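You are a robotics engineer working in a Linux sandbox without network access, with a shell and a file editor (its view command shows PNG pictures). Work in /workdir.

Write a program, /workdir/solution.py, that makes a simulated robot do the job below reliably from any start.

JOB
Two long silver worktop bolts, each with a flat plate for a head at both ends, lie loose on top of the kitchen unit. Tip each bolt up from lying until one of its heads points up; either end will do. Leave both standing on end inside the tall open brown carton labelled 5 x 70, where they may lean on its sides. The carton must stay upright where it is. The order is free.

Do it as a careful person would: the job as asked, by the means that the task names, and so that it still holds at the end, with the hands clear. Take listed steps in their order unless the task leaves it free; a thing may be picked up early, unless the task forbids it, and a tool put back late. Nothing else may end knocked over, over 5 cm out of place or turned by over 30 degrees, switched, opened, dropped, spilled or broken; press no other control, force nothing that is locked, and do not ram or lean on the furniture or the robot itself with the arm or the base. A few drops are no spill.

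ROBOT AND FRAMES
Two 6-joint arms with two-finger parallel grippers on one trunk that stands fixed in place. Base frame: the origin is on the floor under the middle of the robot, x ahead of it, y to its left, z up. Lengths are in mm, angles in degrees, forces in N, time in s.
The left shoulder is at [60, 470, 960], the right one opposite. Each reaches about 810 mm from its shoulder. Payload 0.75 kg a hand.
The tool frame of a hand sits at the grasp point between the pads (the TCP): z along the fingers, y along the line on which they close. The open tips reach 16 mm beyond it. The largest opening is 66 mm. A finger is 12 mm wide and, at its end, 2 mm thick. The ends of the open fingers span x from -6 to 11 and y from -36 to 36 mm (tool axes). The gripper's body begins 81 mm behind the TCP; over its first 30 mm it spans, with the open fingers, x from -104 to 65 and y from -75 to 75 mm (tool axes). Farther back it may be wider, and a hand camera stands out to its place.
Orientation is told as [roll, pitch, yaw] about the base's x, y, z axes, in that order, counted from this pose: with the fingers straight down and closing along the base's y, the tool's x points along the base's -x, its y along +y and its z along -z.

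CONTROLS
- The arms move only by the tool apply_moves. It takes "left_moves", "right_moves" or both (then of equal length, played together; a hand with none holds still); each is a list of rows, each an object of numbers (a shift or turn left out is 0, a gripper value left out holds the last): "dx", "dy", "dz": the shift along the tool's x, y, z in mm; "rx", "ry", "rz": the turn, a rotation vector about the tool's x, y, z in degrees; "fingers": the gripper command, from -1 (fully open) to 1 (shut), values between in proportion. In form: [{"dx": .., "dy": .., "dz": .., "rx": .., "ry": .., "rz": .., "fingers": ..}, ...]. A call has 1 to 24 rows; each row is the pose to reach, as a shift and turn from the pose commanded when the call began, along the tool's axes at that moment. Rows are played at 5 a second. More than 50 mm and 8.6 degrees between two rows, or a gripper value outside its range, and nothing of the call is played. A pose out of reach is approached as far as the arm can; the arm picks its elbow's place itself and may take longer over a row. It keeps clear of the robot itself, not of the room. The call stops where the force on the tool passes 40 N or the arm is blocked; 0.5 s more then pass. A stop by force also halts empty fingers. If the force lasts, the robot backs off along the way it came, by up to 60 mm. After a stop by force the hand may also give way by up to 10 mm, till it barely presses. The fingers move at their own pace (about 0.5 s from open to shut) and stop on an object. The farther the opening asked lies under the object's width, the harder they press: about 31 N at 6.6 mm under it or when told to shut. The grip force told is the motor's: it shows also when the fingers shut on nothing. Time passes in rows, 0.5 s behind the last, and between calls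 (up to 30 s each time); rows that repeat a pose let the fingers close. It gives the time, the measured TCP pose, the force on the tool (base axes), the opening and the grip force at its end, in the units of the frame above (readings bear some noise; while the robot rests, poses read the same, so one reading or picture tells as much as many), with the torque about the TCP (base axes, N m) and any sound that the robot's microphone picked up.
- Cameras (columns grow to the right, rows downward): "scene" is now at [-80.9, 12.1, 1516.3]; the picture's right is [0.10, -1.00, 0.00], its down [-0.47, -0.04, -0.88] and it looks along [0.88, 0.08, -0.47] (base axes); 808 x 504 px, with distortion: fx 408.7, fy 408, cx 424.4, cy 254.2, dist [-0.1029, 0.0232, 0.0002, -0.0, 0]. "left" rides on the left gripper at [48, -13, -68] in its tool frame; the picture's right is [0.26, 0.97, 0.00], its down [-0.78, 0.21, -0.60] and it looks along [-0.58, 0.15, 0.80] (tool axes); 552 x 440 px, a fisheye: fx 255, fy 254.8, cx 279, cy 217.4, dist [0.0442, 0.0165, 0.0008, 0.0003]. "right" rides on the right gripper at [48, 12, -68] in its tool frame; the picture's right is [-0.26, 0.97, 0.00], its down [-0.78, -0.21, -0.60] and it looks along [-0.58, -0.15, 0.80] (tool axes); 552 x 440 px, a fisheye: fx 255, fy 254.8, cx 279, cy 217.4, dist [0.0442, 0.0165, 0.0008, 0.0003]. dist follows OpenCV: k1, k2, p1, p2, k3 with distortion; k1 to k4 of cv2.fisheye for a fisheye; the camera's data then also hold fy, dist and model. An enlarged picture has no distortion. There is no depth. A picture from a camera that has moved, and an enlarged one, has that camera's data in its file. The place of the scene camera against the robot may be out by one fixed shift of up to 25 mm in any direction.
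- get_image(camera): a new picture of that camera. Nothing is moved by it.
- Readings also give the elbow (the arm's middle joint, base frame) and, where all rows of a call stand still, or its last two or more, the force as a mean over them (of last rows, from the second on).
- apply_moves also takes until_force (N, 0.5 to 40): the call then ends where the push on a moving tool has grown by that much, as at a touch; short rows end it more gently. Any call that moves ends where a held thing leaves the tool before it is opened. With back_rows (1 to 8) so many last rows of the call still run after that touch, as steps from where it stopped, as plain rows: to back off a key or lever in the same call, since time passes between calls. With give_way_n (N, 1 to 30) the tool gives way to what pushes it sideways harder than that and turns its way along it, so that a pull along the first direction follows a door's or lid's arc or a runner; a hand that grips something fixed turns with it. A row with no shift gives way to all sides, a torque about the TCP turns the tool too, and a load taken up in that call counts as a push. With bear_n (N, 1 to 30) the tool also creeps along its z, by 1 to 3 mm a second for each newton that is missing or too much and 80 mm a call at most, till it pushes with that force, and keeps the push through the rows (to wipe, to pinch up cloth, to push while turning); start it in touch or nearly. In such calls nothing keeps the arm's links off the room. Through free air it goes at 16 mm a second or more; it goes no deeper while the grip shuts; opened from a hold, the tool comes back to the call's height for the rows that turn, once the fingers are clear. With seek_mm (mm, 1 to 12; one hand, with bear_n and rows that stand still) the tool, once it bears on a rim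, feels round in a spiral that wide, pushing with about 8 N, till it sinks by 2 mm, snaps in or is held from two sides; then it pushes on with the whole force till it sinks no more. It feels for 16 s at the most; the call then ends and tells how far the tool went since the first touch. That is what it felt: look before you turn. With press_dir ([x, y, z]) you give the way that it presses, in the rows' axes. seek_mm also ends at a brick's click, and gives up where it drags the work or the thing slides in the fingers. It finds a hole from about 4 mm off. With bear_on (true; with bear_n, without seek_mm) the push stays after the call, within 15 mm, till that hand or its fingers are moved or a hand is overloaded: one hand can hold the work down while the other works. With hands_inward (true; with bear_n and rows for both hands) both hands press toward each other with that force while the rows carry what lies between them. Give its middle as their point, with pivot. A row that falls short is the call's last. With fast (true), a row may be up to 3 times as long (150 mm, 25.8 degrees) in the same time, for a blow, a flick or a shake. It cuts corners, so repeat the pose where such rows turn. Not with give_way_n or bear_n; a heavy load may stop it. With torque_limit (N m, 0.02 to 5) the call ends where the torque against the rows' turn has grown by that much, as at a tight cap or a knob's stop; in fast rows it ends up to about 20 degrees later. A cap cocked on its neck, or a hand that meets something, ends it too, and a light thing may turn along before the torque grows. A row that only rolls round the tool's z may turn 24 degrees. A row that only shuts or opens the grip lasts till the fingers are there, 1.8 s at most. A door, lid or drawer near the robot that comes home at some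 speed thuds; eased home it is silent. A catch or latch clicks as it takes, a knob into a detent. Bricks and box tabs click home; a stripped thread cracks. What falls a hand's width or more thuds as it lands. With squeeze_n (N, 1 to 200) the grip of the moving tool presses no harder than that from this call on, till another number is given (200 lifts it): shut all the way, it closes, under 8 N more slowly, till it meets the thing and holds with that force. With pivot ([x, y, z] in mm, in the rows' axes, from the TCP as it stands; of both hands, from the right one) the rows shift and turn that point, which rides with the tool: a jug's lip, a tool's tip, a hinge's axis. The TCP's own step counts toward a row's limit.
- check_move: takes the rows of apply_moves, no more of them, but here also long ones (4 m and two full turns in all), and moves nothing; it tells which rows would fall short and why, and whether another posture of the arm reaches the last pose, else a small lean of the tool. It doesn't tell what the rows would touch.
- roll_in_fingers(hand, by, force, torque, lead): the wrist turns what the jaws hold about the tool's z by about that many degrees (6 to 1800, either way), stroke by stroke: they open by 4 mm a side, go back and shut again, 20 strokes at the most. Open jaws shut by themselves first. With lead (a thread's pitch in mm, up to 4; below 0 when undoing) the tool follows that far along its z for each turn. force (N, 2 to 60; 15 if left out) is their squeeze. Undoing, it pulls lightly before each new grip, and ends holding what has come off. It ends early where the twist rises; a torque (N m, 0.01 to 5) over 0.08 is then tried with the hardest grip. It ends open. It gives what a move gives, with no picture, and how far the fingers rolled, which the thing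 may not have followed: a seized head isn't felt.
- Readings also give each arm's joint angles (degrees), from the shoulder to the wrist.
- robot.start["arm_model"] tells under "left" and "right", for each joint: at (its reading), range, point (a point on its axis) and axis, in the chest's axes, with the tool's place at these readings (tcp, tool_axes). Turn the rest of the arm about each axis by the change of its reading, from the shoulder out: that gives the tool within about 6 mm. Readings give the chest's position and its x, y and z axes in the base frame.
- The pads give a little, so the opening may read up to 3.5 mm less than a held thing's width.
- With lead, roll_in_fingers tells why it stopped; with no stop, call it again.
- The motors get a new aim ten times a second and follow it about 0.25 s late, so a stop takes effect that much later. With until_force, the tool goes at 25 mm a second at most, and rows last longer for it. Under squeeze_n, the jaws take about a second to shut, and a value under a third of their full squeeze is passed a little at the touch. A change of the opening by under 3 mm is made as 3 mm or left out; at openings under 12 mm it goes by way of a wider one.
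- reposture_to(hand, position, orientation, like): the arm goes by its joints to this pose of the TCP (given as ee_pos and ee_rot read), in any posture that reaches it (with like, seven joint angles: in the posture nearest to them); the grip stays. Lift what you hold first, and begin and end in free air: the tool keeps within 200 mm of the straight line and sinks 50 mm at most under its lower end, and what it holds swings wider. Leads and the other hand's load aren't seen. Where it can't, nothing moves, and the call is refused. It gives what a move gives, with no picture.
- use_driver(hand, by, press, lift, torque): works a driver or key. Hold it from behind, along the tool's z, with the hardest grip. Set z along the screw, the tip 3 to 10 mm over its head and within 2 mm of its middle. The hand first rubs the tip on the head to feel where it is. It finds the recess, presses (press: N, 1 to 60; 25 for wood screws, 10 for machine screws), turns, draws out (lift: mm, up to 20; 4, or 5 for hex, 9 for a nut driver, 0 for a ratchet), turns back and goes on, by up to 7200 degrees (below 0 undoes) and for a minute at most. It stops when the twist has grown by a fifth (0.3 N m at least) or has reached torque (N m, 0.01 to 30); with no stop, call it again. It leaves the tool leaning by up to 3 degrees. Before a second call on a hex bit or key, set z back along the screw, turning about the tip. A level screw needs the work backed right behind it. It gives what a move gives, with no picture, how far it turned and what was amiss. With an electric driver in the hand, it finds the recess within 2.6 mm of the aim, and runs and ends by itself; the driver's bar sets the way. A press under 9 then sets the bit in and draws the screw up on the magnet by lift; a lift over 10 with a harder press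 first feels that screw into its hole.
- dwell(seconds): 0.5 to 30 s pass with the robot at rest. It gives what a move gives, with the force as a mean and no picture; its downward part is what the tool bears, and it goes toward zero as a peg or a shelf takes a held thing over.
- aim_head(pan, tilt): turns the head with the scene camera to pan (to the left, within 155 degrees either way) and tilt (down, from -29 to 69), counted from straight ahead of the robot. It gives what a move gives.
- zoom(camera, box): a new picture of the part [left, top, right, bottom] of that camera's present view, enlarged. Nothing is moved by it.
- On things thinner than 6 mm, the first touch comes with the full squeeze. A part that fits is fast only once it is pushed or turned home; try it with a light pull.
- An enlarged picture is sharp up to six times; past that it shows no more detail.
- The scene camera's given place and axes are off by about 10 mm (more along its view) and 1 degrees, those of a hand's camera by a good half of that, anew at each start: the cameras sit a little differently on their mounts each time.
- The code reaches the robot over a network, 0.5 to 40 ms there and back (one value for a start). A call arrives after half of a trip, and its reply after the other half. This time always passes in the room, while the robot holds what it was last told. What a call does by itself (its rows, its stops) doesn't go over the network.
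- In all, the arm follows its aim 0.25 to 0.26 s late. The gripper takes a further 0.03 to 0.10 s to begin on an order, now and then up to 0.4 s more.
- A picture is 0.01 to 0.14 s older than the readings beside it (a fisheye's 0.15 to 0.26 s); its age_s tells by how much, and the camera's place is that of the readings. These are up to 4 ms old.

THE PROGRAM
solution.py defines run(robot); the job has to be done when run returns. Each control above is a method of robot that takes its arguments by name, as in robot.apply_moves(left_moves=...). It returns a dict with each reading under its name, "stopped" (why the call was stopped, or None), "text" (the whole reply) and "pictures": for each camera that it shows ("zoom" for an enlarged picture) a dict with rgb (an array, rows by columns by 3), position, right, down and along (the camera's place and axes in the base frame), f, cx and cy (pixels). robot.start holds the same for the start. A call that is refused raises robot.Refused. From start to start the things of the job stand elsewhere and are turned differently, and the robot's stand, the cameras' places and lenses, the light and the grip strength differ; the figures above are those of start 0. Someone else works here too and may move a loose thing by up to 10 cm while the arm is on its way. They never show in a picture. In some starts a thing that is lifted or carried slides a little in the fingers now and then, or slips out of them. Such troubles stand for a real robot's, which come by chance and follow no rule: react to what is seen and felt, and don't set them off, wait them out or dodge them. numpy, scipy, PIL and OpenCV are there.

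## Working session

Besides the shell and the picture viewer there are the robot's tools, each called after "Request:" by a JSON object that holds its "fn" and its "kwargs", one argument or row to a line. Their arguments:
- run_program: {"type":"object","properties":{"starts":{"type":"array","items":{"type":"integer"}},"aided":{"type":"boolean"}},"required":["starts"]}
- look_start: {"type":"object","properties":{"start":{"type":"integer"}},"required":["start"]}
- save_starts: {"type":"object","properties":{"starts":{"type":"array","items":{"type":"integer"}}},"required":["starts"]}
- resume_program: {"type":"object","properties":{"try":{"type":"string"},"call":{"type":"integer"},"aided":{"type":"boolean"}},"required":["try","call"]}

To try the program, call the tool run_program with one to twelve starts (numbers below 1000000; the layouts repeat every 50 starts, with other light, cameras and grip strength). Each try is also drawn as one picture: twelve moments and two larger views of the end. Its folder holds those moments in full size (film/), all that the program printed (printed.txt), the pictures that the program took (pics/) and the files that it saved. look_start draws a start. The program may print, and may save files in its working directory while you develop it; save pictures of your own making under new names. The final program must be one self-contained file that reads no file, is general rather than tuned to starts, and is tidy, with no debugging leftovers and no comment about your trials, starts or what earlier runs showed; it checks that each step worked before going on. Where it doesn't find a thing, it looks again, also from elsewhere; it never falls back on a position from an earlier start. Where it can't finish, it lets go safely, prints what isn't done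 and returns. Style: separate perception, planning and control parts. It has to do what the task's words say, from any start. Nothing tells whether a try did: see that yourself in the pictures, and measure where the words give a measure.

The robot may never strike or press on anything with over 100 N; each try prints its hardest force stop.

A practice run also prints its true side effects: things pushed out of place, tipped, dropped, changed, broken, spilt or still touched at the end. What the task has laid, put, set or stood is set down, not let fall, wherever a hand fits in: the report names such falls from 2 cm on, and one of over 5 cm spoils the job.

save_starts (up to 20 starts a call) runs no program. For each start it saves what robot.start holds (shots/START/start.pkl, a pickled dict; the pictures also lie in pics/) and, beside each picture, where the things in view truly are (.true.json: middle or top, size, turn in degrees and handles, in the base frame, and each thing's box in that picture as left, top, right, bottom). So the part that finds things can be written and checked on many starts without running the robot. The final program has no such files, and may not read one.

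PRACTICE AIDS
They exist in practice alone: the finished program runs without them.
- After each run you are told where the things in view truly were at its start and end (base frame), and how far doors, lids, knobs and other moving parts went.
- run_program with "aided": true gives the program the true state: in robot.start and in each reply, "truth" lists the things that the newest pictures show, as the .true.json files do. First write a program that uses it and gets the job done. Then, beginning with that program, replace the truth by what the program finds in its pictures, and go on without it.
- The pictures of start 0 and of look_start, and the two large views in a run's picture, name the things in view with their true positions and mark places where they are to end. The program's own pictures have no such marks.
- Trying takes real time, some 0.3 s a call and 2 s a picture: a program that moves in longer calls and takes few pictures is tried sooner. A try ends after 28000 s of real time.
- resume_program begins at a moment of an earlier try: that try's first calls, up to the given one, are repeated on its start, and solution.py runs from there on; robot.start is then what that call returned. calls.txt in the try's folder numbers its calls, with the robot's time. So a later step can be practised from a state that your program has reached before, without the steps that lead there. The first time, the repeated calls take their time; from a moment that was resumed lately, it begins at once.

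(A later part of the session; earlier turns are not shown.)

```bash
cd /workdir; cat src/e_planning.py
```

```text
# ======================================================================================
# Planning
# ======================================================================================

Pick = namedtuple("Pick", "worth arm bolt end grip")
Placing = namedtuple("Placing", "worth sight side beside above inside down away bolt")
Handover = namedtuple("Handover", "worth bolt grip")

BEST_LEAN = 25.0        # of a hand that takes a stub, outward along the bolt
TIP_HEIGHT = 3.0        # of the fingertips' corner over the surface that a stub lies on
SLANTS = np.array([0, 0.15, 0.3, 0.45])     # of a bolt as it enters the carton
TIPPED = np.array([0.055, 0.08, 0])         # and as it is set down, toward a corner
WALL_ROOM = 6.5         # between the upper plate of a bolt that is set down and the walls
ROUTE_ROOM = 35.0
AMPLE_REACH = 7.0       # degrees that the joints keep in hand for corrections over the carton


def stub_grip(end, lean=BEST_LEAN, swing=0.0, roll=0.0):
    """The hand's pose in the bolt's frame for a pinch on the stub beyond one plate.

    The hand leans outward with its camera toward the rod. Held so, a bolt can be stood on the
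    carton's floor with the fingers still above the rim.
    """
    outward = end * X
    axes = rot(lean * np.cross(Z, outward)) @ np.column_stack([-outward, np.cross(Z, outward), -Z])
    length, low, high = FINGER[0][:3]
    corners = np.array([[low, 0, length], [high, 0, length]]) @ axes.T
    skew = GRIP_OPENING / 2 * abs(np.sin(np.radians(swing)))     # keeps both tips off the plate
    position = ((STUB + skew - corners[1] @ outward) * outward
                + (TIP_HEIGHT - PLATE_HALF[2] - corners[0, 2]) * Z)
    pinch = make_pose(stub_middle(end))
    turn = make_pose(axes=rot(roll * X) @ rot(swing * Z))
    return pinch @ turn @ inv(pinch) @ make_pose(position, axes)


def turned_about_stub(bolt, end, turn):
    stub = make_pose(stub_middle(end))
    return moved(bolt @ stub, turn=turn) @ inv(stub)


def way_in(bolt, end, grip):
    """The hand's poses on its way to a grip: three to look from, and the grip itself."""
    hand = bolt @ grip
    outward = end * bolt[:3, 0]
    up = unit((hand[:3, 2] @ outward) * outward - hand[:3, 2])
    steps = np.array([[110, -25], [45, 14], [18, 9], [0, 0]])
    return moved(hand, steps @ [up, outward])


def way_off(bolt, end, grip):
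    """The pose of a hand that has let go of a stub and drawn back from it."""
    hand = bolt @ grip
    return moved(hand, 30 * end * bolt[:3, 0] - 40 * hand[:3, 2])


def way_up(bolt, grip, shift=np.zeros(3), swing=0.0):
    """The hand's poses as it lifts a bolt, which it shifts and swings round while still low."""
    shares = np.array([[0], [0.5], [1], [1]])
    return moved(bolt, np.outer([12, 21, 30, 70], Z) + shares * shift, shares * swing * Z) @ grip


def clearance(shape, poses, things):
    """How far a shape, at each of its poses, stays from things (pairs of shape and pose)."""
    least = np.full(poses.shape[:-2], 500.0)
    for other, place in things:
        between = inv(place) @ poses
        least = np.minimum(least, other.distance(carry(between, shape.corners)).min(-1))
        least = np.minimum(least, shape.distance(carry(inv(between), other.wire)).min(-1))
    return least


def pointing(bolts, way):
    """The poses of bolts, turned end for end where their x is against this way."""
    return np.where((bolts[..., :3, 0] @ way)[..., None, None] > 0, bolts, end_for_end(bolts))


def lowest(shape, poses):
    return carry(poses, shape.corners)[..., 2].min(-1)


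def ease(value, least, ample):
    """0 where a value is ample, -1 where it is just enough, and no good at all below that."""
    share = np.minimum((value - least) / (ample - least), 1)
    return np.where(share < 0, -np.inf, -(1 - share) ** 2)


def reach_ease(arm, paths, least):
    """How easily an arm follows each path (poses along the last axis) without a flip."""
    joints = arm.joints_for(paths)
    smooth = np.abs(np.diff(joints, axis=-2)).max((-1, -2)) < 70
    return ease(np.where(smooth, arm.model.margin(joints).min(-1), -1), least, 18)


def hanging_hand(held, end, foot, up, back):
    """Poses of a hand, come from the side back, whose bolt stands on foot and points along up."""
    top = end * held[:3, 0]
    behind = unit(top[2] * top - Z)
    back, up = np.broadcast_arrays(unit(back - (back * up).sum(-1, keepdims=True) * up), up)
    axes = np.stack([back, np.cross(up, back), up], -1) @ [behind, np.cross(top, behind), top]
    return make_pose(foot - axes @ (held[:3, 3] - BOLT_HALF * top), axes)


class Planner:
    """Chooses grips, meeting places and ways, given what is known of the things on the unit."""

    def __init__(self, arms):
        self.arms = arms
        self.carton, self.head_eyes = None, None
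        self.lying, self.standing = [], []
        self.middle = None      # how far ahead the unit's narrow top is, going by the things on it
        self.jams = []          # where a bolt would not go down

    @property
    def table(self):
        return self.carton[2, 3]

    def other(self, arm):
        return next(other for other in self.arms if other is not arm)

    def things(self, but=None):
        bolts = [(BOLT, pose) for pose in self.lying + self.standing if pose is not but]
        return [(CARTON, self.carton)] + bolts

    def next_pick(self, tried):
        """The best way to take up one of the lying bolts, shunning what failed before."""
        picks, onward = [], {}
        for bolt, arm, end in itertools.product(self.lying, self.arms, (1, -1)):
            flat = np.degrees(np.arctan2(-bolt[2, 1], bolt[2, 2]))
            ways = grid((25, 20, 15), (0, -9, 9), (0, -7, 7))       # lean, swing and roll
            grips = [stub_grip(end, *way) for way in ways + [0, 0, flat]]
            paths = np.array([[*way_in(bolt, end, g), *way_up(bolt, g)] for g in grips])
            things = self.things(but=bolt)
            worth = (reach_ease(arm, paths, 4) + ease(clearance(HAND, paths, things).min(-1), 8, 35)
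                     + ease(clearance(OPEN_HAND, paths[:, 0], things), 20, 50)
                     - np.abs(ways - [BEST_LEAN, 0, 0]) @ [0.03, 0.04, 0.06])
            for index in np.flatnonzero(np.isfinite(worth)):
                key = (arm.side, end, ways[index, 0])
                if key not in onward:
                    onward[key] = self.onward_worth(arm, inv(stub_grip(end, key[2])), end)
                pick = Pick(0, arm, bolt, end, grips[index])
                again = sum(np.less(gap(bolt @ pick.grip, pose), (15, 4)).all() for pose in tried)
                picks.append(pick._replace(worth=worth[index] + onward[key] - 0.3 * again))
        return max(picks, key=lambda pick: pick.worth, default=None)

    def lift(self, arm, bolt, grip):
        """The way up with a bolt, which keeps it over the narrow top as far as reach allows.

        It is brought to the top's middle and in line with it, and back from a carton that is near.
        """
        aside, askew = self.middle - bolt[0, 3], 90 - heading(bolt[:3, 0]) % 180
        back = np.sign(bolt[1, 3] - self.carton[1, 3])
        ways = grid((0, 0.5, 1), (0, 0.5, 1), (0, 0.3, 0.6, 0.9))
        paths = np.array([way_up(bolt, grip, np.array([a * aside, b * 25 * back, 0]), c * askew)
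                          for a, b, c in ways])
        bolts, things = paths @ inv(grip), self.things()
        room = np.minimum(clearance(HAND, paths, things), clearance(BOLT, bolts, things))
        least = min(6, room[0].min() - 1)
        outmost = np.abs(carry(bolts[:, -1], BOLT.corners)[..., 0] - self.middle).max(1)
        worth = (reach_ease(arm, paths, 3) - np.maximum(outmost, 28) / 12 - 0.12 * ways.sum(1)
                 + ease(room.min(1), least, 20) + ease(room[:, -1], least, 40))
        return paths[worth.argmax()]

    def onward_worth(self, arm, held, end):
        """What the best way on is worth, once a bolt is held so."""
        return max(self.placing(arm, held, end).worth, self.worth_by_other(arm, end), -9)

    def worth_by_other(self, arm, end):
        """What it is worth to pass the bolt to the other hand and let that place it."""
        return self.placing(self.other(arm), inv(stub_grip(-end)), -end).worth - 1.0

    def room_to_walls(self, bolts):
        """How far those parts of bolts that are down in the carton stay from its walls."""
        corners = carry(inv(self.carton) @ bolts, BOLT.corners)
        walls = (CARTON_HALF - CARD - np.abs(corners[..., :2])).min(-1)
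        return np.where(corners[..., 2] < CARTON_HEIGHT + 8, walls, 500).min(-1)

    def room_to_standing(self, bolts):
        """How far sinking bolts stay from a standing one, whose plates they cannot get under."""
        return clearance(LEDGES, pointing(bolts, -Z),
                         [(LEDGES, pointing(pose, Z)) for pose in self.standing])

    def placing(self, arm, held, end, least=AMPLE_REACH, side=None):
        """The best way into the carton for a held bolt, from any side or from near this one.

        The bolt goes in where the mouth is freest, leaning toward the hand if the reach needs
        it, and is set down tipped a little toward a corner, where it then comes to rest.
        """
        best = Placing(-np.inf, *[None] * 8)
        for side in np.arange(0, 360, 10.0) if side is None else side + np.arange(-20, 21, 10.0):
            back = level(side)

            def hand(foot, up):
                return hanging_hand(held, end, carry(self.carton, foot.reshape(-1, 3)).reshape(
                    foot.shape), unit(up @ self.carton[:3, :3].T), back)

            if arm.model.margin(arm.joints_for(hand(CARD * Z, Z))) < -25:
                continue
            spot = self.freest_spot(hand, held)
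            for foot, up, worth in self.resting_places(hand, back, held):
                paths = self.ways_down(hand, back, spot, foot, up)
                worth = (worth + reach_ease(arm, paths, least) - 0.6 * SLANTS
                         - 0.3 * (angle_between(back, -X) < 25))
                if worth.max() <= best.worth:
                    continue
                sight = np.median(self.sight(arm, paths[:, :2], held, self.head_eyes), -1).min(1)
                worth += self.room_ease(paths, held) - np.maximum(0.7 - sight, 0)
                if worth.max() > best.worth:
                    path = paths[worth.argmax()]
                    best = Placing(worth.max(), sight[worth.argmax()], side, path[0], path[1],
                                   path[2:4], path[4:7], path[7:], path[6] @ held)
        return best

    def sight(self, arm, hands, held, eyes):
        """For each pose of a hand and each eye: the share of the held bolt that the eye sees."""
        rod = carry(hands @ held, np.outer(np.linspace(-0.93, 0.93, 15), BOLT_HALF * X))
        rod, eyes = np.broadcast_arrays(rod[..., None, :, :], eyes[:, None])
        hidden = np.zeros(rod.shape[:-1], bool)
        for shape, pose in arm.body(hands) + [(CARTON, self.carton)]:
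            back = inv(pose)[..., None, :, :]
            hidden |= shape.hides(carry(back, rod), carry(back, eyes), 3)
        return 1 - hidden.mean(-1)

    def freest_spot(self, hand, held):
        """Where in the mouth the lower plate has the most room (the carton's frame)."""
        spots = grid(range(-21, 22, 7), range(-14, 15, 7), [110])
        bolts = hand(spots + np.linspace(-12, 24, 7)[:, None, None] * Z, Z) @ held
        room = np.minimum(self.room_to_walls(bolts), self.room_to_standing(bolts)).min(0)
        return spots[np.argmax(room - 0.02 * np.hypot(*spots.T[:2]))] * [1, 1, 0]

    def resting_places(self, hand, back, held):
        """For places by the long walls: a foot, as low as the rim lets it go, a rod, and a worth.

        The first bolt goes to a corner, well tipped so that it stays there. That leaves the most
        room for the second, which takes whatever place is free.
        """
        half = np.abs((inv(self.carton) @ hand(0 * Z, Z) @ held)[:3, :3]) @ PLATE_HALF
        choices = (grid((-1, -0.5, 0, 0.5, 1), (-1, 1), [0], (0.6, 0), (0, 0.09)) if self.standing
                   else grid((-1, 1), (-1, 1), [0], [1], [0]))
        for *place, tip, slant in choices:
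            tipped = tip * TIPPED * place
            foot = place * (np.r_[CARTON_HALF - CARD, 0] - half - WALL_ROOM) - 135 * tipped
            feet = foot + np.outer(CARD + np.arange(0, 13, 1.5), Z)
            up = Z + tipped + slant * back @ self.carton[:3, :3]
            free = clearance(HAND, hand(feet, up), self.things()) > 1.5
            if free.any():
                yield feet[free.argmax()], up, 0.2 * (tip - 1) - 0.06 * free.argmax()

    def ways_down(self, hand, back, spot, foot, up):
        """For each slant: the hand beside, above and in the carton, down, up and away again.

        It rises before it draws back, or its fingers would drag the bolt's top along.
        """
        slanted = Z + SLANTS[:, None, None] * (back @ self.carton[:3, :3])
        feet = spot + (CARTON_HEIGHT - 15) * Z + np.array([[42], [8], [-25]]) * slanted
        entry = hand(feet, slanted)
        shares = np.array([[1], [2], [3]]) / 3
        down = hand(feet[:, 2:] + shares * (foot - feet[:, 2:]), slanted + shares * (up - slanted))
        return np.concatenate([moved(entry[:, :1], 85 * back + 8 * Z), entry, down,
                               moved(down[:, 2:], np.array([16 * Z, 45 * back + 36 * Z]))], 1)

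    def farther_in(self, plan, rise):
        """A plan's end anew: up by rise, a little away from the near walls, and down again."""
        corner = np.sign(carry(inv(self.carton), plan.bolt[None, :3, 3])[0]) * [1, 1, 0]
        inward = -4 * self.carton[:3, :3] @ corner
        down = moved(plan.down[-1], np.array([rise * Z, rise * Z + inward, inward]))
        return plan._replace(down=down, away=moved(plan.away, inward))

    def room_ease(self, paths, held):
        """How easily the hand and its bolt pass the carton and a bolt that stands in it."""
        bolts = paths[:, 1:7] @ held
        walls = self.room_to_walls(bolts)
        hand = clearance(HAND, np.delete(paths, 6, 1), self.things()).min(1)
        flap = clearance(HAND, paths, [(FLAP, self.carton)]).min(1)
        worth = (ease(walls[:, :3].min(1), -2, 10) + ease(walls[:, 3:].min(1), -4, 4)
                 + ease(hand, 3, 12) + ease(flap, 3, 15))
        if self.standing and np.isfinite(worth).any():
            steps = np.linspace(bolts[:, :-1], bolts[:, 1:], 7)     # thin plates slip between few
            worth += 3 * ease(self.room_to_standing(steps).min((0, 2)), -9, 8)
        return worth - sum(gap(bolts[0, -1], jam)[0] < 10 for jam in self.jams)

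    def handover(self, giver, held, end):
        """Where to hold a bolt, low over the unit, so that the other hand can take its far end."""
        taker, grip = self.other(giver), stub_grip(-end)
        toward_giver = 90 * np.sign(giver.model.shoulder[1])
        places = grid((-90, -45, 0), range(-150, 151, 50), (90, 150, 210, 270))
        places += [self.carton[0, 3], 0, self.table]
        turns = [rot((toward_giver + 90 - 90 * end + yaw) * Z) @ rot(tilt * Y)
                 for yaw in (-30, 0, 30) for tilt in (-15, 0, 15)]
        axes = np.array([rot(-roll * np.sign(turn[1, 0]) * turn[:, 0]) @ turn
                         for turn in turns for roll in (0, 25, 50, 75)])
        bolts = make_pose(places[:, None], axes).reshape(-1, 4, 4)
        taking = bolts[:, None] @ way_in(np.eye(4), -end, grip)
        giving = bolts[:, None] @ np.array([inv(held), way_off(np.eye(4), end, inv(held))])
        worth = (reach_ease(taker, taking, 5) + reach_ease(giver, giving, 5)
                 + (bolts[:, 0, 3] - self.carton[0, 3]) / 150 - (bolts[:, 2, 3] - self.table) / 400)
        order = np.argsort(-worth)[:400]
        hands = np.concatenate([taking[order], giving[order]], 1)
        room = np.minimum(self.room_for(HAND, hands).min(1), self.room_for(BOLT, bolts[order]))
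        worth = worth[order] + ease(room, 30, 60)
        return Handover(worth.max(), bolts[order[worth.argmax()]], grip)

    def laying(self, arm, held, end, places):
        """The hand's way down with a bolt, however it hangs, to where a bolt has lain; or None.

        The bolt's free end touches first, and the hand then sinks in an arc round that end.
        """
        best, things = (-np.inf, None), self.things()
        ways = grid((0, 180), (0, -9, 9), (0, -20, 20), (25, 20, 15, 30))
        for place, (turn, askew, along, lean) in itertools.product(places, ways):
            bolt = make_pose(np.r_[place[:2, 3], self.table + PLATE_HALF[1]] + along * place[:3, 0],
                             rot((heading(place[:3, 0]) + turn + askew) * Z))
            hand, outward = bolt @ stub_grip(end, lean), end * bolt[:3, 0]
            droop = end * (hand @ held)[2, 0]
            sag = np.arcsin(np.clip(droop, 0, 1)) * np.linspace(1, 0, 6)
            arc = moved(hand, 1.8 * BOLT_HALF * np.c_[np.sin(sag), np.cos(sag) - 1] @ [Z, outward])
            path = np.vstack([moved(arc[:1], 50 * Z), arc, moved(arc[-1:], 70 * Z + 20 * outward)])
            worth = (reach_ease(arm, path, 2) - abs(along) / 100 - abs(askew) / 50
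                     - abs(droop) + 4 * min(droop, 0))
            if worth > best[0]:
                room = min(clearance(HAND, path, things).min(), clearance(BOLT, bolt, things))
                best = max(best, (worth + ease(room, 10, 35), path), key=lambda way: way[0])
        return best[1]

    def lookout(self, arm, lens, tried):
        """The pose from which a hand's camera best sees into the carton, and what it is worth.

        Standpoints near those that were tried count for less.
        """
        spots = np.array([far * unit(level(side) * slope + Z) for far in (160, 210, 260)
                          for slope in (0.15, 0.4, 0.8) for side in range(0, 360, 30)])
        eyes = carry(self.carton, spots + CARTON_HEIGHT * Z)
        x, y, z = spots.T
        worth = (-np.hypot(x, y + 20) / z - z / 400 - 0.5 * (y > 0.12 * z)
                 - sum(np.linalg.norm(eyes - eye, axis=1) < 45 for eye in tried))
        rim = box_corners([*-CARTON_HALF, 100], [*CARTON_HALF, CARTON_HEIGHT])
        return self.camera_pose(arm, lens, eyes, worth, carry(self.carton, rim))

    def watch_post(self, arm, lens, held, plan):
        """The pose from which a hand's camera best sees the other hand put its bolt in."""
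        placer = self.other(arm)
        hands = np.array([plan.beside, plan.above, plan.down[-1], plan.away[-1]])
        spots = np.array([far * level(side) + rise * Z for far in (240, 320, 400, 480)
                          for rise in (190, 260, 330) for side in range(0, 360, 15)])
        eyes = self.carton[:3, 3] + spots
        worth = (ease(self.sight(placer, hands[:2], held, eyes).min(0), 0.45, 0.85)
                 - np.linalg.norm(spots, axis=1) / 600)
        plates = carry(hands[:2] @ held, BOLT.corners[:16:4])
        scene = np.vstack([carry(self.carton, MOUTH.corners), *plates])
        bodies = [part for hand in hands for part in placer.body(hand)]
        return self.camera_pose(arm, lens, eyes, worth, scene, bodies)

    def camera_pose(self, arm, lens, eyes, worths, target, bodies=()):
        """The best pose of a hand that has its camera at one of these eyes, with target in view.

        The lens is the camera's view in the tool frame. Bodies are given a wide berth.
        """
        toward = heading(self.carton[:3, 3] - arm.model.shoulder)
        angles = grid(toward + np.arange(-30, 31, 30), (110, 130, 150), range(-150, 151, 30))
        axes = Rotation.from_euler("ZYZ", angles, degrees=True).as_matrix()
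        poses = make_pose(eyes[:, None] - axes @ lens.eye, axes).reshape(-1, 4, 4)
        joints = arm.joints_for(poses)
        worth = (worths.repeat(len(axes)) + ease(arm.model.margin(joints), 5, 15)
                 - np.abs(joints - arm.aim).max(1) / 600)
        poses, worth = poses[np.argsort(-worth)[:6000]], -np.sort(-worth)[:6000]
        local = carry(inv(poses), target)
        seen = lens.inside(lens.project(local), 35) & lens.unblocked(local)
        worth += ease(seen.mean(1), 0.7, 1)
        poses, worth = poses[np.argsort(-worth)[:400]], -np.sort(-worth)[:400]
        worth += (ease(self.room_for(OPEN_HAND, poses), 25, 45)
                  + ease(clearance(OPEN_HAND, poses, bodies), 50, 90))
        return worth.max(), poses[worth.argmax()]

    def room_for(self, shape, poses, more=()):
        """How far a shape stays from the known things, some more, and the unit's top."""
        return np.minimum(clearance(shape, poses, self.things() + list(more)),
                          lowest(shape, poses) - self.table + 15)

    def route(self, arm, goal, held=None, more=()):
        """Joint angles to pass through on the way to goal, clear of the things and the unit."""
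        more = [*self.other(arm).body(), *more]
        detours = grid((0, -20, 20), (0, -15, -30, -45), (0, -20, 20), [0], (0, -35), [0])
        best = -np.inf, None
        for detour in sorted(detours, key=np.linalg.norm):
            stations = arm.aim + np.outer([0, 0.2, 0.8, 1], goal - arm.aim)
            stations[1:3] = np.clip(stations[1:3] + detour, arm.model.low + 3, arm.model.high - 3)
            path = np.vstack([np.linspace(a, b, 14) for a, b in zip(stations, stations[1:])])
            forearms, hands = (moved(link, arm.shift) for link in arm.model.links(path))
            rooms = [self.room_for(OPEN_HAND if held is None else HAND, hands, more),
                     clearance(FOREARM, forearms, [(CARTON, self.carton)]) - 10,
                     *([] if held is None else [self.room_for(BOLT, hands @ held, more)])]
            spare = min((room - min(ROUTE_ROOM, room[0] - 2, room[-1] - 2)).min() for room in rooms)
            spare = min(spare, arm.model.margin(path[1:-1]).min() + 3)
            if spare > best[0]:
                best = spare, stations[1:]
            if spare >= 0:
                break
        if best[0] < -15:
            raise Setback(f"the {arm.side} arm has no clear way")
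        return best[1]
```

```bash
cd /workdir; cat src/f_control.py src/h_job.py | head -330
```

```text
# ======================================================================================
# Control
# ======================================================================================

TOOL_DOWN = np.diag([-1.0, 1.0, -1.0])
JOINT_FRICTION = np.array([0.17, 0.9, 0.5, 0.25, 0.25, 0.25])   # the lead that gets a joint going
JOINT_SAG = np.array([0.0, -0.7, 0.15, 0.0, 0.0, 0.0])          # the lead that bears its weight


class Arm:
    """One soft arm. Its pose is what it reads, put right by what the cameras last saw."""

    def __init__(self, robot, side):
        self.robot, self.side = robot, side
        self.model = Kinematics(robot.start, side)
        self.shift, self.twist = np.zeros(3), np.zeros(3)
        self.trim = np.zeros(6)
        self.fingers = -1.0
        self.note(robot.start)
        self.command, self.aim, self.home = self.reading, self.joints, self.joints

    def note(self, reply):
        """Take the arm's readings from a reply of the robot."""
        axes = Rotation.from_euler("xyz", reply[f"{self.side}_ee_rot"], degrees=True).as_matrix()
        self.reading = make_pose(reply[f"{self.side}_ee_pos"], axes @ TOOL_DOWN)
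        self.opening = reply[f"{self.side}_grip_width"]

    @property
    def joints(self):
        return self.model.joints(self.reading)

    @property
    def pose(self):
        return moved(self.reading, self.shift, self.twist)

    def correct(self, pose):
        """Take it that the hand truly is at this pose."""
        self.shift, self.twist = np.split(offset(pose, self.reading), 2)

    def joints_for(self, poses):
        return self.model.joints(moved(poses, -self.shift, -self.twist))

    def body(self, poses=None):
        """The hand and the forearm (pairs of shape and pose): now, or with the hand at poses."""
        hand, poses = (hand_shape(self.opening), self.pose) if poses is None else (HAND, poses)
        forearms = self.model.links(self.joints_for(poses))[0]
        return [(hand, poses), (FOREARM, moved(forearms, self.shift))]

    def play(self, commands):
        """Send command poses as rows, split so that none is too long."""
        poses = []
        for last, pose in zip([self.command] + commands, commands):
            parts = int(max(np.divide(gap(pose, last), (48, 8.3)))) + 1
            poses += [blend(last, pose, (k + 1) / parts) for k in range(parts)]
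        for first in range(0, len(poses), 24):
            steps = inv(self.command) @ np.array(poses[first:first + 24])
            rows = [dict(zip(("dx", "dy", "dz", "rx", "ry", "rz", "fingers"),
                             map(float, (*step[:3, 3], *rotvec(step[:3, :3]), self.fingers))))
                    for step in steps]
            reply = self.robot.apply_moves(**{f"{self.side}_moves": rows})
            self.note(reply)
            if reply["stopped"] or "out of reach" in reply["text"]:
                print("   t", reply["clock"], self.reading[:3, 3], "" if reply["stopped"] else [l for l in reply["text"].splitlines() if "reach" in l]) #DBG
                self.command, self.aim = self.reading, self.joints
                why = reply["stopped"] or "out of reach"
                raise Setback(f"the {self.side} arm stopped short: {why}")
            self.command = poses[first + len(rows) - 1]

    def follow(self, path):
        """Run through joint angles. Each joint's command leads by its friction on the way."""
        leads, lead = [], np.zeros(6)
        for step in np.diff([self.aim, *path], axis=0):
            lead = np.clip(lead + 8 * step, -JOINT_FRICTION, JOINT_FRICTION)
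            leads.append(lead)
        self.aim = path[-1]
        joints = np.vstack([np.add(path, leads), self.aim + lead, self.aim + lead, self.aim])
        self.play(list(self.model.pose(joints + self.trim + JOINT_SAG)))
        LOG.append((self.side, path, self.trim.copy(), lead, self.joints)) #DBG

    def swing(self, stations):
        """Go through these joint angles, all joints moving evenly from one to the next."""
        shares = np.linspace(0, 1, 100)[:, None]
        path = np.vstack([a + shares * (b - a) for a, b in zip([self.aim, *stations], stations)])
        poses = self.model.pose(path)
        efforts = [max(np.divide(gap(a, b), (28, 7))) for a, b in zip(poses, poses[1:])]
        done = np.cumsum([0] + efforts)
        marks = np.linspace(0, done[-1], int(done[-1]) + 2)[1:-1]
        self.follow([*path[np.searchsorted(done, marks)], path[-1]])

    def glide(self, *poses, step=15.0):
        """Go in straight lines through these poses, by so many millimetres a row."""
        path, start = [], moved(self.model.pose(self.aim), self.shift, self.twist)
        for pose in poses:
            rows = int(max(np.divide(gap(pose, start), (step, step / 3)))) + 1
            path += [blend(start, pose, (k + 1) / rows) for k in range(rows)]
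            start = pose
        path = self.joints_for(np.array(path))
        if np.abs(np.diff([self.aim, *path], axis=0)).max() > 60:
            raise Setback(f"the {self.side} wrist would have to flip")
        self.follow(path)

    def is_there(self, within):
        return np.less(gap(self.reading, self.model.pose(self.aim)), (within, 1.5)).all()

    def settle(self, within=1.5):
        """Trim the command till the arm reads what it aims at. A trim that fails is forgotten."""
        trim = self.trim
        for _ in range(3):
            if self.is_there(within):
                break
            goal, self.aim = self.aim, self.joints
            self.trim = self.trim + 0.5 * (goal - self.aim)
            self.follow([goal])
        if not self.is_there(3):
            self.trim = trim

    def relax(self):
        """Stop pressing on whatever the hand has met."""
        self.aim = self.joints
        self.follow([self.aim])

    def set_down(self, pose):
        """Go down to a pose without pressing there. True if the hand is stopped on the way."""
        try:
            self.glide(pose, step=6)
        except Setback:
            return True
        self.relax()
        return False

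    def open_on_the_way(self, opening):
        """Set the opening that the fingers take during the next move."""
        self.fingers = 1 - 2 * opening / FULL_OPENING

    def grip(self, opening):
        """Open or shut the fingers where the hand is."""
        self.open_on_the_way(opening)
        self.play([self.command] * 4)

    @property
    def pinches(self):
        """Whether the shut fingers have a rod between them."""
        return self.fingers > 0.9 and ROD_RADIUS < self.opening < 3 * ROD_RADIUS


# ======================================================================================
# The job
# ======================================================================================

MOST_SETBACKS = 20
MOST_SEARCHES = 3       # for a bolt that is neither lying on the unit nor in the carton
MOST_TROUBLES = 4       # with one grip, after which the bolt is laid down and taken afresh
GOOD_SIGHT = 0.4        # the share of a held bolt that the head must see to guide it alone
MOST_TWIST = 5.0        # by which a hand is turned from where it reads
GIVERS_SHARE = 0.7      # of the turn between two hands that meet, as the bolt may have slid too
PRESS = 2.5             # how far below the expected touch the fingertips are aimed
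ROUGH, FINE, SLIGHT = Doubt(25, (8, 16)), Doubt(8, (2,)), Doubt(5, (1,))

Hold = namedtuple("Hold", "arm end held passed troubles", defaults=(False, 0))


class Job:
    """Fetches the bolts one by one, checks every step, and starts afresh after a setback."""

    def __init__(self, robot):
        self.failures = (Setback, robot.Refused, np.linalg.LinAlgError)
        self.arms = [Arm(robot, "left"), Arm(robot, "right")]
        self.cameras = Cameras(robot, self.arms)
        self.planner = Planner(self.arms)
        self.hold = None
        self.ways_out = {}      # for a hand in a tight place: the poses that lead out of it
        self.places = []        # where bolts have lain
        self.failed_grips = []
        self.lookouts = []
        self.searches = 0

    def run(self):
        for _ in range(MOST_SETBACKS):
            try:
                if self.work():
                    print("Both bolts stand in the carton.")
                    return
                break
            except self.failures as setback:
                print(f"Setback: {setback}.")
                if self.hold:
                    self.hold = self.hold._replace(troubles=self.hold.troubles + 1)
                SETBACKS.append(setback) #DBG
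                if len(SETBACKS) > 9: break #DBG
        self.give_up()

    def work(self):
        """Carry on from whatever state things are in. False if a bolt is nowhere to be found."""
        self.back_out()
        if self.hold:
            self.find_carton()
        while self.searches < MOST_SEARCHES:
            if self.hold:
                self.deliver()
                continue
            self.survey()
            if len(self.planner.standing) == BOLTS:
                return True
            if self.planner.lying:
                self.fetch()
            else:
                self.searches += 1
        return False

    def give_up(self):
        """Lay down what is held, take the hands away, and say what is left undone."""
        for step in (self.back_out, self.lay_down, self.back_out, self.go_home):
            try:
                step()
            except self.failures as setback:
                print(f"Setback: {setback}.")
        print(f"Not done: {len(self.planner.standing)} of {BOLTS} bolts stand in the carton.")
        if self.hold:
            print("One bolt is still held, as there is no safe place for it.")

    def holds(self, arm):
        return self.hold is not None and self.hold.arm is arm

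    def back_out(self):
        """Leave any tight place the way that was noted for it, and see what is still held."""
        if self.hold and not self.hold.arm.pinches:
            print("The bolt has slipped out of the fingers.")
            self.hold = None
        while self.ways_out:
            arm, poses = self.ways_out.popitem()
            if not self.holds(arm) and arm.opening < GRIP_OPENING - 4:
                arm.grip(GRIP_OPENING)
            arm.glide(*poses)

    def travel(self, arm, pose=None, more=()):
        """Swing an arm to a pose, or home."""
        arm.twist = np.zeros(3)
        goal = arm.home if pose is None else arm.joints_for(pose)
        if np.abs(goal - arm.aim).max() > 1:
            held = self.hold.held if self.holds(arm) else None
            arm.swing(self.planner.route(arm, goal, held, more))

    def go_home(self):
        for arm in self.arms:
            self.travel(arm)

    def find_carton(self):
        """See that the carton is still where it was, or else find it anew."""
        planner = self.planner
        before = planner.carton
        carton = None if before is None else self.cameras.carton_still_at(before)
        if carton is None:
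            self.go_home()
            carton = self.cameras.find_carton()
        planner.standing = [carton @ inv(before) @ pose for pose in planner.standing]
        planner.carton, planner.head_eyes = carton, self.cameras.head_eyes

    def survey(self):
        """Account for both bolts: on the unit or, failing that, in the carton."""
        planner = self.planner
        self.go_home()
        self.find_carton()
        planner.lying = self.cameras.find_lying_bolts(planner.carton, planner.lying,
                                                      BOLTS - len(planner.standing))
        if planner.middle is None and planner.lying:
            planner.middle = np.mean([pose[0, 3] for _, pose in planner.things()])
        if len(planner.lying) + len(planner.standing) < BOLTS:
            self.look_inside()
            self.go_home()

    def look_inside(self):
        """Count the bolts in the carton with a hand's camera."""
        planner, lenses = self.planner, self.cameras.lenses
        worth, pose, arm = max((planner.lookout(arm, lenses[arm], self.lookouts) + (arm,)
                                for arm in self.arms if not self.holds(arm)),
                               key=lambda lookout: lookout[0])
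        print("lookout", arm.side, round(worth, 2)) #DBG
        if worth == -np.inf:
            raise Setback("no hand can look into the carton")
        self.lookouts.append(carry(pose, lenses[arm].eye[None])[0])
        self.travel(planner.other(arm))
        arm.open_on_the_way(FULL_OPENING)
        self.travel(arm, pose)
        unaccounted = BOLTS - len(planner.lying) - bool(self.hold)
        seen = self.cameras.bolts_in_carton(arm, planner.carton, unaccounted)
        if seen or not self.hold:
            planner.standing = seen

    def fetch(self):
        """Take a lying bolt by a stub and lift it."""
        planner = self.planner
        pick = planner.next_pick(self.failed_grips)
        if pick is None:
            raise Setback("no bolt lies within reach")
        _, arm, bolt, end, grip = pick
        print("pick", arm.side, end, round(pick.worth, 2), offset(grip, stub_grip(end))[3:]) #DBG
        doubt = (22 if arm.shift.any() else 50) + 10 * min(len(self.failed_grips), 3)
        self.failed_grips.append(bolt @ grip)
        self.approach(arm, bolt, end, grip, doubt)
        if self.cameras.bolt_has_gone(bolt, planner.carton):
            arm.shift = planner.other(arm).shift.copy()
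            raise Setback("the bolt has been moved")
        if not planner.other(arm).shift.any():
            planner.other(arm).shift = arm.shift.copy()
        self.pinch(arm, bolt, end, grip)
        planner.lying = [pose for pose in planner.lying if pose is not bolt]
        self.places.append(bolt)
        self.hold = Hold(arm, end, inv(arm.pose) @ bolt)
        self.ways_out.pop(arm)
        arm.glide(*planner.lift(arm, bolt, grip), step=10)
        self.see_hold()
        self.failed_grips.pop()

    def approach(self, arm, bolt, end, grip, doubt, others=()):
        """Bring a hand to where it sees the whole bolt, and put its pose right by that."""
        arm.open_on_the_way(FULL_OPENING)
        self.travel(arm, way_in(bolt, end, grip)[0], [(BOLT, bolt)])
        self.cameras.bolt_before_hand(arm, bolt, end, doubt, 8, others)

    def pinch(self, arm, bolt, end, grip, giver=()):
        """Close in on a stub, looking again at each step, and shut the fingers on it.

        The bolt lies on the unit, unless the body of a giving arm is told.
        """
        def look():
            self.cameras.bolt_before_hand(arm, bolt, end, 6, 3, giver)

        far, near, close, there = way_in(bolt, end, grip)
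```

```bash
cd /workdir; cat src/f_control.py src/h_job.py | tail -n +331; cat dev/tools.py dev/t52.py dev/t36.py dev/debug.py build.sh
```

```text
        up = unit(np.cross(bolt[:3, 0], np.cross(-there[:3, 2], bolt[:3, 0])))
        outward = end * bolt[:3, 0]
        self.ways_out[arm] = [near, far]
        arm.open_on_the_way(GRIP_OPENING)
        arm.glide(near)
        look()
        target = moved(there, -PRESS * up - 1.5 * outward)
        touched = False
        for attempt in range(4):
            arm.glide(close, step=10)
            arm.settle()
            look()
            if giver:
                arm.glide(target, step=6)
                arm.settle()
            else:
                touched = arm.set_down(target)
            look()
            out, high, aside = (arm.pose - there)[:3, 3] @ np.c_[outward, up, there[:3, 1]]
            print("pinch miss: out, up, aside", np.round([out, high, aside], 1), "touched" * touched) #DBG
            if -4 < out < 2 and -7 < high < (8 if touched else 2 + attempt) and abs(aside) < 4.5:
                arm.grip(0)
                print("opening", arm.opening) #DBG
                if arm.pinches:
                    return
                arm.grip(GRIP_OPENING)
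                out, high, aside = -4, 0, 0
            if touched or high > 9:
                break
            target = moved(target, -0.5 * (out * outward + high * up + aside * there[:3, 1]))
        raise Setback("the fingers did not get hold of the stub")

    def see_hold(self):
        """Note how the bolt sits in the fingers."""
        arm, end, held = self.hold[:3]
        seen = self.cameras.bolt_in_hand(arm, held, end, [(CARTON, self.planner.carton)])
        print("held", offset(inv(seen), stub_grip(end))) #DBG
        self.hold = self.hold._replace(held=seen)

    def check_hold(self):
        """It is a setback if the bolt has slid or swung in the fingers."""
        before = self.hold
        self.see_hold()
        old, new = (hold.held @ make_pose(PLATE_X[hold.end] * X) for hold in (before, self.hold))
        if np.greater(gap(old, new), (5, 12)).any() or angle_between(old[:3, 0], new[:3, 0]) > 5:
            raise Setback("the bolt has slid in the fingers")
        self.hold = before

    def deliver(self):
        """Take the held bolt one stage on: into the carton, to the other hand, or back down."""
        arm, end, held, passed, troubles = self.hold
        plan = self.planner.placing(arm, held, end, max(2, AMPLE_REACH - troubles))
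        by_other = -np.inf if passed else self.planner.worth_by_other(arm, end)
        print("deliver", arm.side, round(plan.worth, 2), round(by_other, 2)) #DBG
        if max(plan.worth, by_other) == -np.inf or (troubles and troubles % MOST_TROUBLES == 0):
            self.lay_down()
            raise Setback("the bolt had to be laid down again")
        if plan.worth < by_other:
            self.hand_over()
        else:
            self.place(plan)

    def lay_down(self):
        """Lay a held bolt back on the unit, if need be with the hand that took it up."""
        if not self.hold:
            return
        if self.hold.passed and self.way_to_lay_down() is None:
            self.hand_over()
        arm, path = self.hold.arm, self.way_to_lay_down()
        if path is None:
            raise Setback("there is no place to lay the bolt down")
        self.travel(self.planner.other(arm))
        self.travel(arm, path[0])
        arm.glide(*path[1:-1], step=10)
        self.let_go(path[-1])

    def way_to_lay_down(self):
        return self.planner.laying(self.hold.arm, self.hold.held, self.hold.end, self.places)

    def let_go(self, *away):
        """Open the fingers from a bolt that has been set down, and draw the hand away."""
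        arm, self.hold = self.hold.arm, None
        self.ways_out = {arm: away}
        arm.relax()
        self.back_out()

    def hand_over(self):
        """Pass the bolt to the other hand, which takes the stub at its free end."""
        giver, end, held = self.hold[:3]
        taker = self.planner.other(giver)
        self.travel(taker)
        worth, bolt, grip = self.planner.handover(giver, held, end)
        if worth == -np.inf:
            self.hold = self.hold._replace(passed=True)
            raise Setback("the hands find no place to meet")
        self.travel(giver, bolt @ inv(held))
        giver.settle()
        self.check_hold()
        bolt, others = giver.pose @ held, giver.body()
        away = way_off(bolt, end, inv(held))
        self.approach(taker, bolt, -end, grip, 25, others)
        seen = inv(taker.pose) @ bolt
        bolt = turned_about_stub(bolt, -end, -GIVERS_SHARE * taker.twist)
        taker.correct(bolt @ inv(seen))
        self.pinch(taker, bolt, -end, grip, others)
        self.hold = Hold(taker, -end, inv(taker.pose) @ bolt, passed=True)
        self.ways_out = {giver: [away]}
        self.back_out()
        self.travel(giver, None, [(BOLT, bolt)])
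        self.see_hold()

    def post_watcher(self, plan):
        """Bring the free hand to where its camera sees the placing. None if it can't get there."""
        arm, held, planner = self.hold.arm, self.hold.held, self.planner
        watcher = planner.other(arm)
        worth, pose = planner.watch_post(watcher, self.cameras.lenses[watcher], held, plan)
        print("watch post", round(worth, 2), pose[:3, 3]) #DBG
        if worth == -np.inf:
            return None
        watcher.open_on_the_way(FULL_OPENING)
        self.travel(watcher, pose, [(BOLT, arm.pose @ held)])
        self.cameras.carton_before_hand(watcher, planner.carton, arm.body())
        return watcher

    def gauge(self, watcher, doubt):
        """Put the arm's pose right by where its bolt is seen. False if it isn't seen."""
        arm, end, held = self.hold[:3]
        seen = self.cameras.bolt_over_carton(arm, held, end, self.planner.carton, doubt, watcher)
        if seen is not None:
            arm.correct(seen @ inv(held))
            truth_check(self.planner.carton, seen) #DBG
        return seen is not None

    def check_and_gauge(self, watcher, doubt):
        """Make sure of the bolt, both in the fingers and against the carton."""
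        self.check_hold()
        if not self.gauge(watcher, doubt):
            raise Setback("the held bolt is not to be seen over the carton")

    def allow_for_slide(self):
        """What the hand seems turned by beyond the error of its readings, the bolt has slid."""
        arm, end, held = self.hold[:3]
        bolt = arm.pose @ held
        slide = unit(arm.twist) * max(0, np.linalg.norm(arm.twist) - MOST_TWIST)
        print("slide", slide) #DBG
        held = turned_about_stub(held, end, slide @ arm.pose[:3, :3])
        arm.correct(bolt @ inv(held))
        self.hold = self.hold._replace(held=held)

    def foot_miss(self, goal):
        """How far the held bolt's foot is from where it would be with the hand at goal."""
        arm, end, held = self.hold[:3]
        print("   foot miss", ((arm.pose - goal) @ held @ np.r_[-end * BOLT_HALF * X, 1])[:3]) #DBG
        return ((arm.pose - goal) @ held @ np.r_[-end * BOLT_HALF * X, 1])[:3]

    def place(self, plan):
        """Stand the held bolt in the carton, let go, and see that it stays there."""
        arm, planner = self.hold.arm, self.planner
        self.travel(planner.other(arm))
        self.travel(arm, plan.beside)
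        self.check_hold()
        watcher, hard_to_see = None, plan.sight < GOOD_SIGHT or self.hold.troubles > 1
        if hard_to_see or not self.gauge(None, ROUGH._replace(least_views=2)):
            watcher = self.post_watcher(plan)
            self.check_and_gauge(watcher, ROUGH)
        self.allow_for_slide()
        plan = planner.placing(arm, self.hold.held, self.hold.end, 1, plan.side)
        if plan.worth == -np.inf:
            raise Setback("the carton is out of reach after all")
        print("placing", round(plan.worth, 2), "sight", round(plan.sight, 2), "side", plan.side, "foot", carry(inv(planner.carton) @ plan.bolt, -self.hold.end * BOLT_HALF * X[None]), "up", self.hold.end * (inv(planner.carton) @ plan.bolt)[:3, 0] * 135) #DBG
        self.line_up(plan, watcher)
        plan = self.lower(plan, watcher)
        planner.standing.append(arm.pose @ self.hold.held)
        self.let_go(*plan.away)
        self.lookouts = []
        expected = len(planner.standing)
        for _ in range(3):
            self.look_inside()
            if len(planner.standing) >= expected:
                return
            print("Setback: DEBUG count fell short") #DBG
        raise Setback("the bolt is not to be seen in the carton")

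    def line_up(self, plan, watcher):
        """Bring the held bolt to rest over the carton's mouth."""
        arm = self.hold.arm
        arm.glide(plan.beside)
        arm.settle(3)
        self.ways_out[arm] = [plan.beside]
        for _ in range(4):
            arm.glide(plan.above)
            arm.settle()
            self.check_and_gauge(watcher, FINE)
            miss = np.linalg.norm(self.foot_miss(plan.above)[:2])
            if miss < 3:
                break
        if miss > 6:
            raise Setback("the bolt does not come to rest over the carton's mouth")

    def lower(self, plan, watcher):
        """Lower the held bolt to the carton's floor, or onto the lower plate of the other.

        If it is held up, as by its upper plate on the rim, it is tried again farther in.
        Returns the plan as it was carried out.
        """
        def height():
            return self.foot_miss(plan.down[-1])[2]

        arm = self.hold.arm
        self.ways_out[arm] = [plan.inside[0], plan.above, plan.beside]
        arm.glide(*plan.inside, step=7)
        self.gauge(watcher, FINE)
        self.foot_miss(plan.inside[-1]) #DBG
        self.ways_out[arm].insert(0, plan.inside[1])
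        arm.glide(*plan.down, step=8)
        self.gauge(watcher, SLIGHT)
        if height() > 3:
            plan = self.planner.farther_in(plan, height() + 6)
            arm.glide(*plan.down, step=5)
            print("   farther in") #DBG
        if 3 < height() < 9:
            arm.settle()
        if height() > 6 + LEDGE_HEIGHT * len(self.planner.standing):
            self.planner.jams.append(plan.bolt)
            self.back_out()
            self.look_inside()
            raise Setback("the bolt does not get down to the carton's floor")
        return plan


def run(robot):
    robot = Spy(robot) #DBG
    try: #DBG
        return Job(robot).run() #DBG
    finally: #DBG
        dump(robot) #DBG
    Job(robot).run()
import pickle,glob,time,json,sys
import numpy as np
np.set_printoptions(precision=1,suppress=True,linewidth=170)
LOG=[]
def note(*a): pass
for f in sorted(glob.glob('/workdir/src/*.py')): exec(compile(open(f).read(),f,'exec'))
def draw(view,items,up=1):
    im=view.rgb[:,:,::-1].copy()
    if up!=1: im=cv2.resize(im,None,fx=up,fy=up,interpolation=cv2.INTER_CUBIC)
    for shape,pose in items:
        pts,px,n=view.outline(shape,pose); use=view.inside(px)&view.unblocked(pts)
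        if not use.any(): continue
        e,m=view.nearest_edges(px[use],n[use],1.0)
        for p,nn,mm in zip((px[use]+.5)*up-.5,n[use],m):
            t=nn[::-1]*[-1,1]*1.5*up
            cv2.line(im,tuple(np.round((p-t)*16).astype(int)),tuple(np.round((p+t)*16).astype(int)),(0,255,0) if mm>0.4 else (0,0,255),1,cv2.LINE_AA,4)
    return im
def crop(view,im,shape,pose,size,pad=12):
    px=view.project(carry(pose,shape.corners)); lo=np.clip(px.min(0)-pad,0,view.size-20).astype(int); hi=np.clip(px.max(0)+pad,lo+20,view.size).astype(int)
    k=im.shape[1]/view.size[0]; c=im[int(lo[1]*k):int(hi[1]*k),int(lo[0]*k):int(hi[0]*k)]
    return fitin(c,size)
def fitin(c,size):
    s=min(size[0]/c.shape[1],size[1]/c.shape[0]); c=cv2.resize(c,(max(1,int(c.shape[1]*s)),max(1,int(c.shape[0]*s))),interpolation=cv2.INTER_AREA if s<1 else cv2.INTER_CUBIC)
    return np.pad(c,((0,size[1]-c.shape[0]),(0,size[0]-c.shape[1]),(0,0)))
def montage(ims,cols,out='/workdir/dbg/m.png'):
    ims=list(ims)
    while len(ims)%cols: ims.append(np.zeros_like(ims[0]))
    cv2.imwrite(out,np.vstack([np.hstack(ims[k:k+cols]) for k in range(0,len(ims),cols)]))
def label(im,t): cv2.putText(im,t,(3,14),0,0.45,(0,255,255),1,cv2.LINE_AA); return im
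def true_carton(t):
    R=rot(t['yaw']*Z); return make_pose(np.array([*t['centre'][:2],945.])-4*R[:,1],R)
def true_bolt(t): return make_pose(t['centre'],rot(t['yaw']*Z))
def load_pic(f):
    d=json.load(open(f[:-3]+'json')); d['rgb']=cv2.imread(f)[:,:,::-1].copy(); return d

R0=np.diag([-1.,1,-1])
def read_pose(r,side): return make_pose(r[side+'_ee_pos'],Rotation.from_euler('xyz',r[side+'_ee_rot'],degrees=True).as_matrix()@R0)
def unpack(p):
    v=View(dict(rgb=cv2.imdecode(p['jpg'],1),position=p['pose'][:3,3],right=p['pose'][:3,0],down=p['pose'][:3,1],along=p['pose'][:3,2],f=p['focal'][0],fy=p['focal'][1],cx=p['centre'][0],cy=p['centre'][1],dist=p['lens'],model='fisheye' if p['fisheye'] else ''))
    v.blockers=[(Shape(s),P,g) for s,P,g in p['blockers']]; return v
def notes(run): return pickle.load(open(f'/workdir/runs/{run}/data.pkl','rb'))['notes']
from tools import *
D=pickle.load(open('../runs/026_start159/data.pkl','rb')); N=D['notes']; T=true_carton([t for t in D['truth'] if 'box' in t['name']][0])
print('true',T[:3,3],heading(T[:3,0]))
f=sorted(glob.glob('../runs/026_start159/pics/*scene.png'))
for p in f[:3]:
    v=View(load_pic(p)); t0=time.time()
    seeds = [make_pose([x, y, 930], rot(yaw * Z)) for x in (300, 440, 580) for y in range(-450, 451, 150) for yaw in range(0, 360, 15)]
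    fits = [Fit(CARTON, [v], pose, [40, 40, 40, 1, 1, 10], reaches=(3, 2, 1.5, 1, 1)) for pose in sweep(v, CARTON, seeds, 85, 3.5, Z, 16)]
    print(p,time.time()-t0)
    for x in sorted(fits,key=lambda x:-x.support)[:6]: print('  ',x.pose[:3,3],round(heading(x.pose[:3,0])),round(x.score,2),x.count,round(x.support))
for k in (0,1):
    v=unpack(N[k]['views'][0]); P=N[k]['pose']; print(k,P[:3,3],heading(P[:3,0]))
    x=refit(CARTON,[v],T,35,3); print(' true refit',x.pose[:3,3],round(heading(x.pose[:3,0])),round(x.score,2),x.count,round(x.support))
    place=P[:3,3]; sight = unit(place + 70 * Z - v.eye)
    seeds = [make_pose(place + depth * sight, rot(yaw * Z)) for yaw in range(0, 360, 6) for depth in (-90, -45, 0, 45)]
    for s in sweep(v, CARTON, seeds, 90, 1.8, None, 16):
        x=Fit(CARTON,[v],s,[40,40,40,1,1,10]); print('  ',x.pose[:3,3],round(heading(x.pose[:3,0])),round(x.score,2),x.count,round(x.support))
from tools import *
import os
ds=sorted(glob.glob('/workdir/runs/01[78]_start*'))[int(sys.argv[1])::2]
for d in ds:
    d=os.path.basename(d); out=[]
    for k,x in enumerate(notes(d)):
        if x['tag']!='in hand': continue
        held=x['prior']; end=min((1,-1),key=lambda e:np.linalg.norm(carry(held,stub_middle(e)[None])))
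        t=time.time(); f=fit_held_bolt([unpack(v) for v in x['views']],held,end); g=gap(f.pose,x['pose'])
        out.append(f'{f.score:.2f}'+(f' [#{k} was {x["score"]:.2f}, now {offset(f.pose,held).round(1)}]' if g[0]>1.5 or g[1]>1.5 else ''))
    print(d,' '.join(out),f'{time.time()-t:.1f}s',flush=True)

import pickle, time
np.set_printoptions(precision=1,suppress=True,linewidth=170)
LOG=[]; NOTES=[]; SETBACKS=[]; STATE={}
class Spy:
    def __init__(s,robot): s.r=robot; s.start=robot.start; s.Refused=robot.Refused; STATE['n']=0; STATE['truth']=robot.start.get('truth'); STATE['spy']=s; STATE['clock']=0
    def __getattr__(s,name):
        def call(**kw):
            r=getattr(s.r,name)(**kw); STATE['n']+=1
            if r.get('truth'): STATE['truth']=r['truth']
            if 'clock' in r: STATE['clock']=r['clock']
            return r
        return call
def pack(v): return dict(jpg=cv2.imencode('.png',v.rgb)[1],pose=v.pose.copy(),focal=v.focal,centre=v.centre,lens=v.lens,fisheye=v.fisheye,blockers=[(sh.solids,p,g) for sh,p,g in v.blockers])
def note(tag,fit,views,shape,prior=None):
    print(f"#{len(NOTES)} c{STATE['n']} t{STATE['clock']:.0f} {tag}",'none' if not fit else f'{fit.score:.2f} n{fit.count}',offset(fit.pose,prior) if fit and prior is not None else '')
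    NOTES.append(dict(tag=tag,pose=fit and fit.pose,score=fit and fit.score,prior=prior,views=[pack(v) for v in views],shape='BOLT' if shape is BOLT else 'CARTON',truth=STATE['truth']))
def truth_check(carton,pose):
    th=STATE['truth']
    if not th: return
    c=[t for t in th if 'box' in t['name']]; bs=[t for t in th if 'bolt' in t['name']]
    if not c or not bs: return
    c=c[0]; R=rot(c['yaw']*Z); C=make_pose(np.array([*c['centre'][:2],945.])-4*R[:,1],R); P=C@inv(carton)@pose
    b=min(bs,key=lambda t:np.linalg.norm(t['centre']-P[:3,3]))
    print('   vs truth: centre',P[:3,3]-b['centre'],'tilt',round(np.degrees(np.arcsin(abs(P[2,0]))),1),b['tilt'])
def dump(robot): pickle.dump(dict(notes=NOTES,log=LOG,truth=robot.start.get('truth')),open('data.pkl','wb'))
import builtins
LOGF=[]
def print(*a):
    if not LOGF: LOGF.append(open('log.txt','w',buffering=1))
    builtins.print(*a,file=LOGF[0])
    if str(a[0]).startswith(('Setback','Both','Not done')): builtins.print(f"t{STATE['clock']:.0f}",str(a[0])[:110])
#!/bin/sh
# debug build (default) or final build
cd /workdir
if [ "$1" = final ]; then cat src/*.py | grep -v '#DBG$' > solution.py; else cat src/*.py dev/debug.py > solution.py; fi
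python -m py_compile solution.py && rm -rf __pycache__
```

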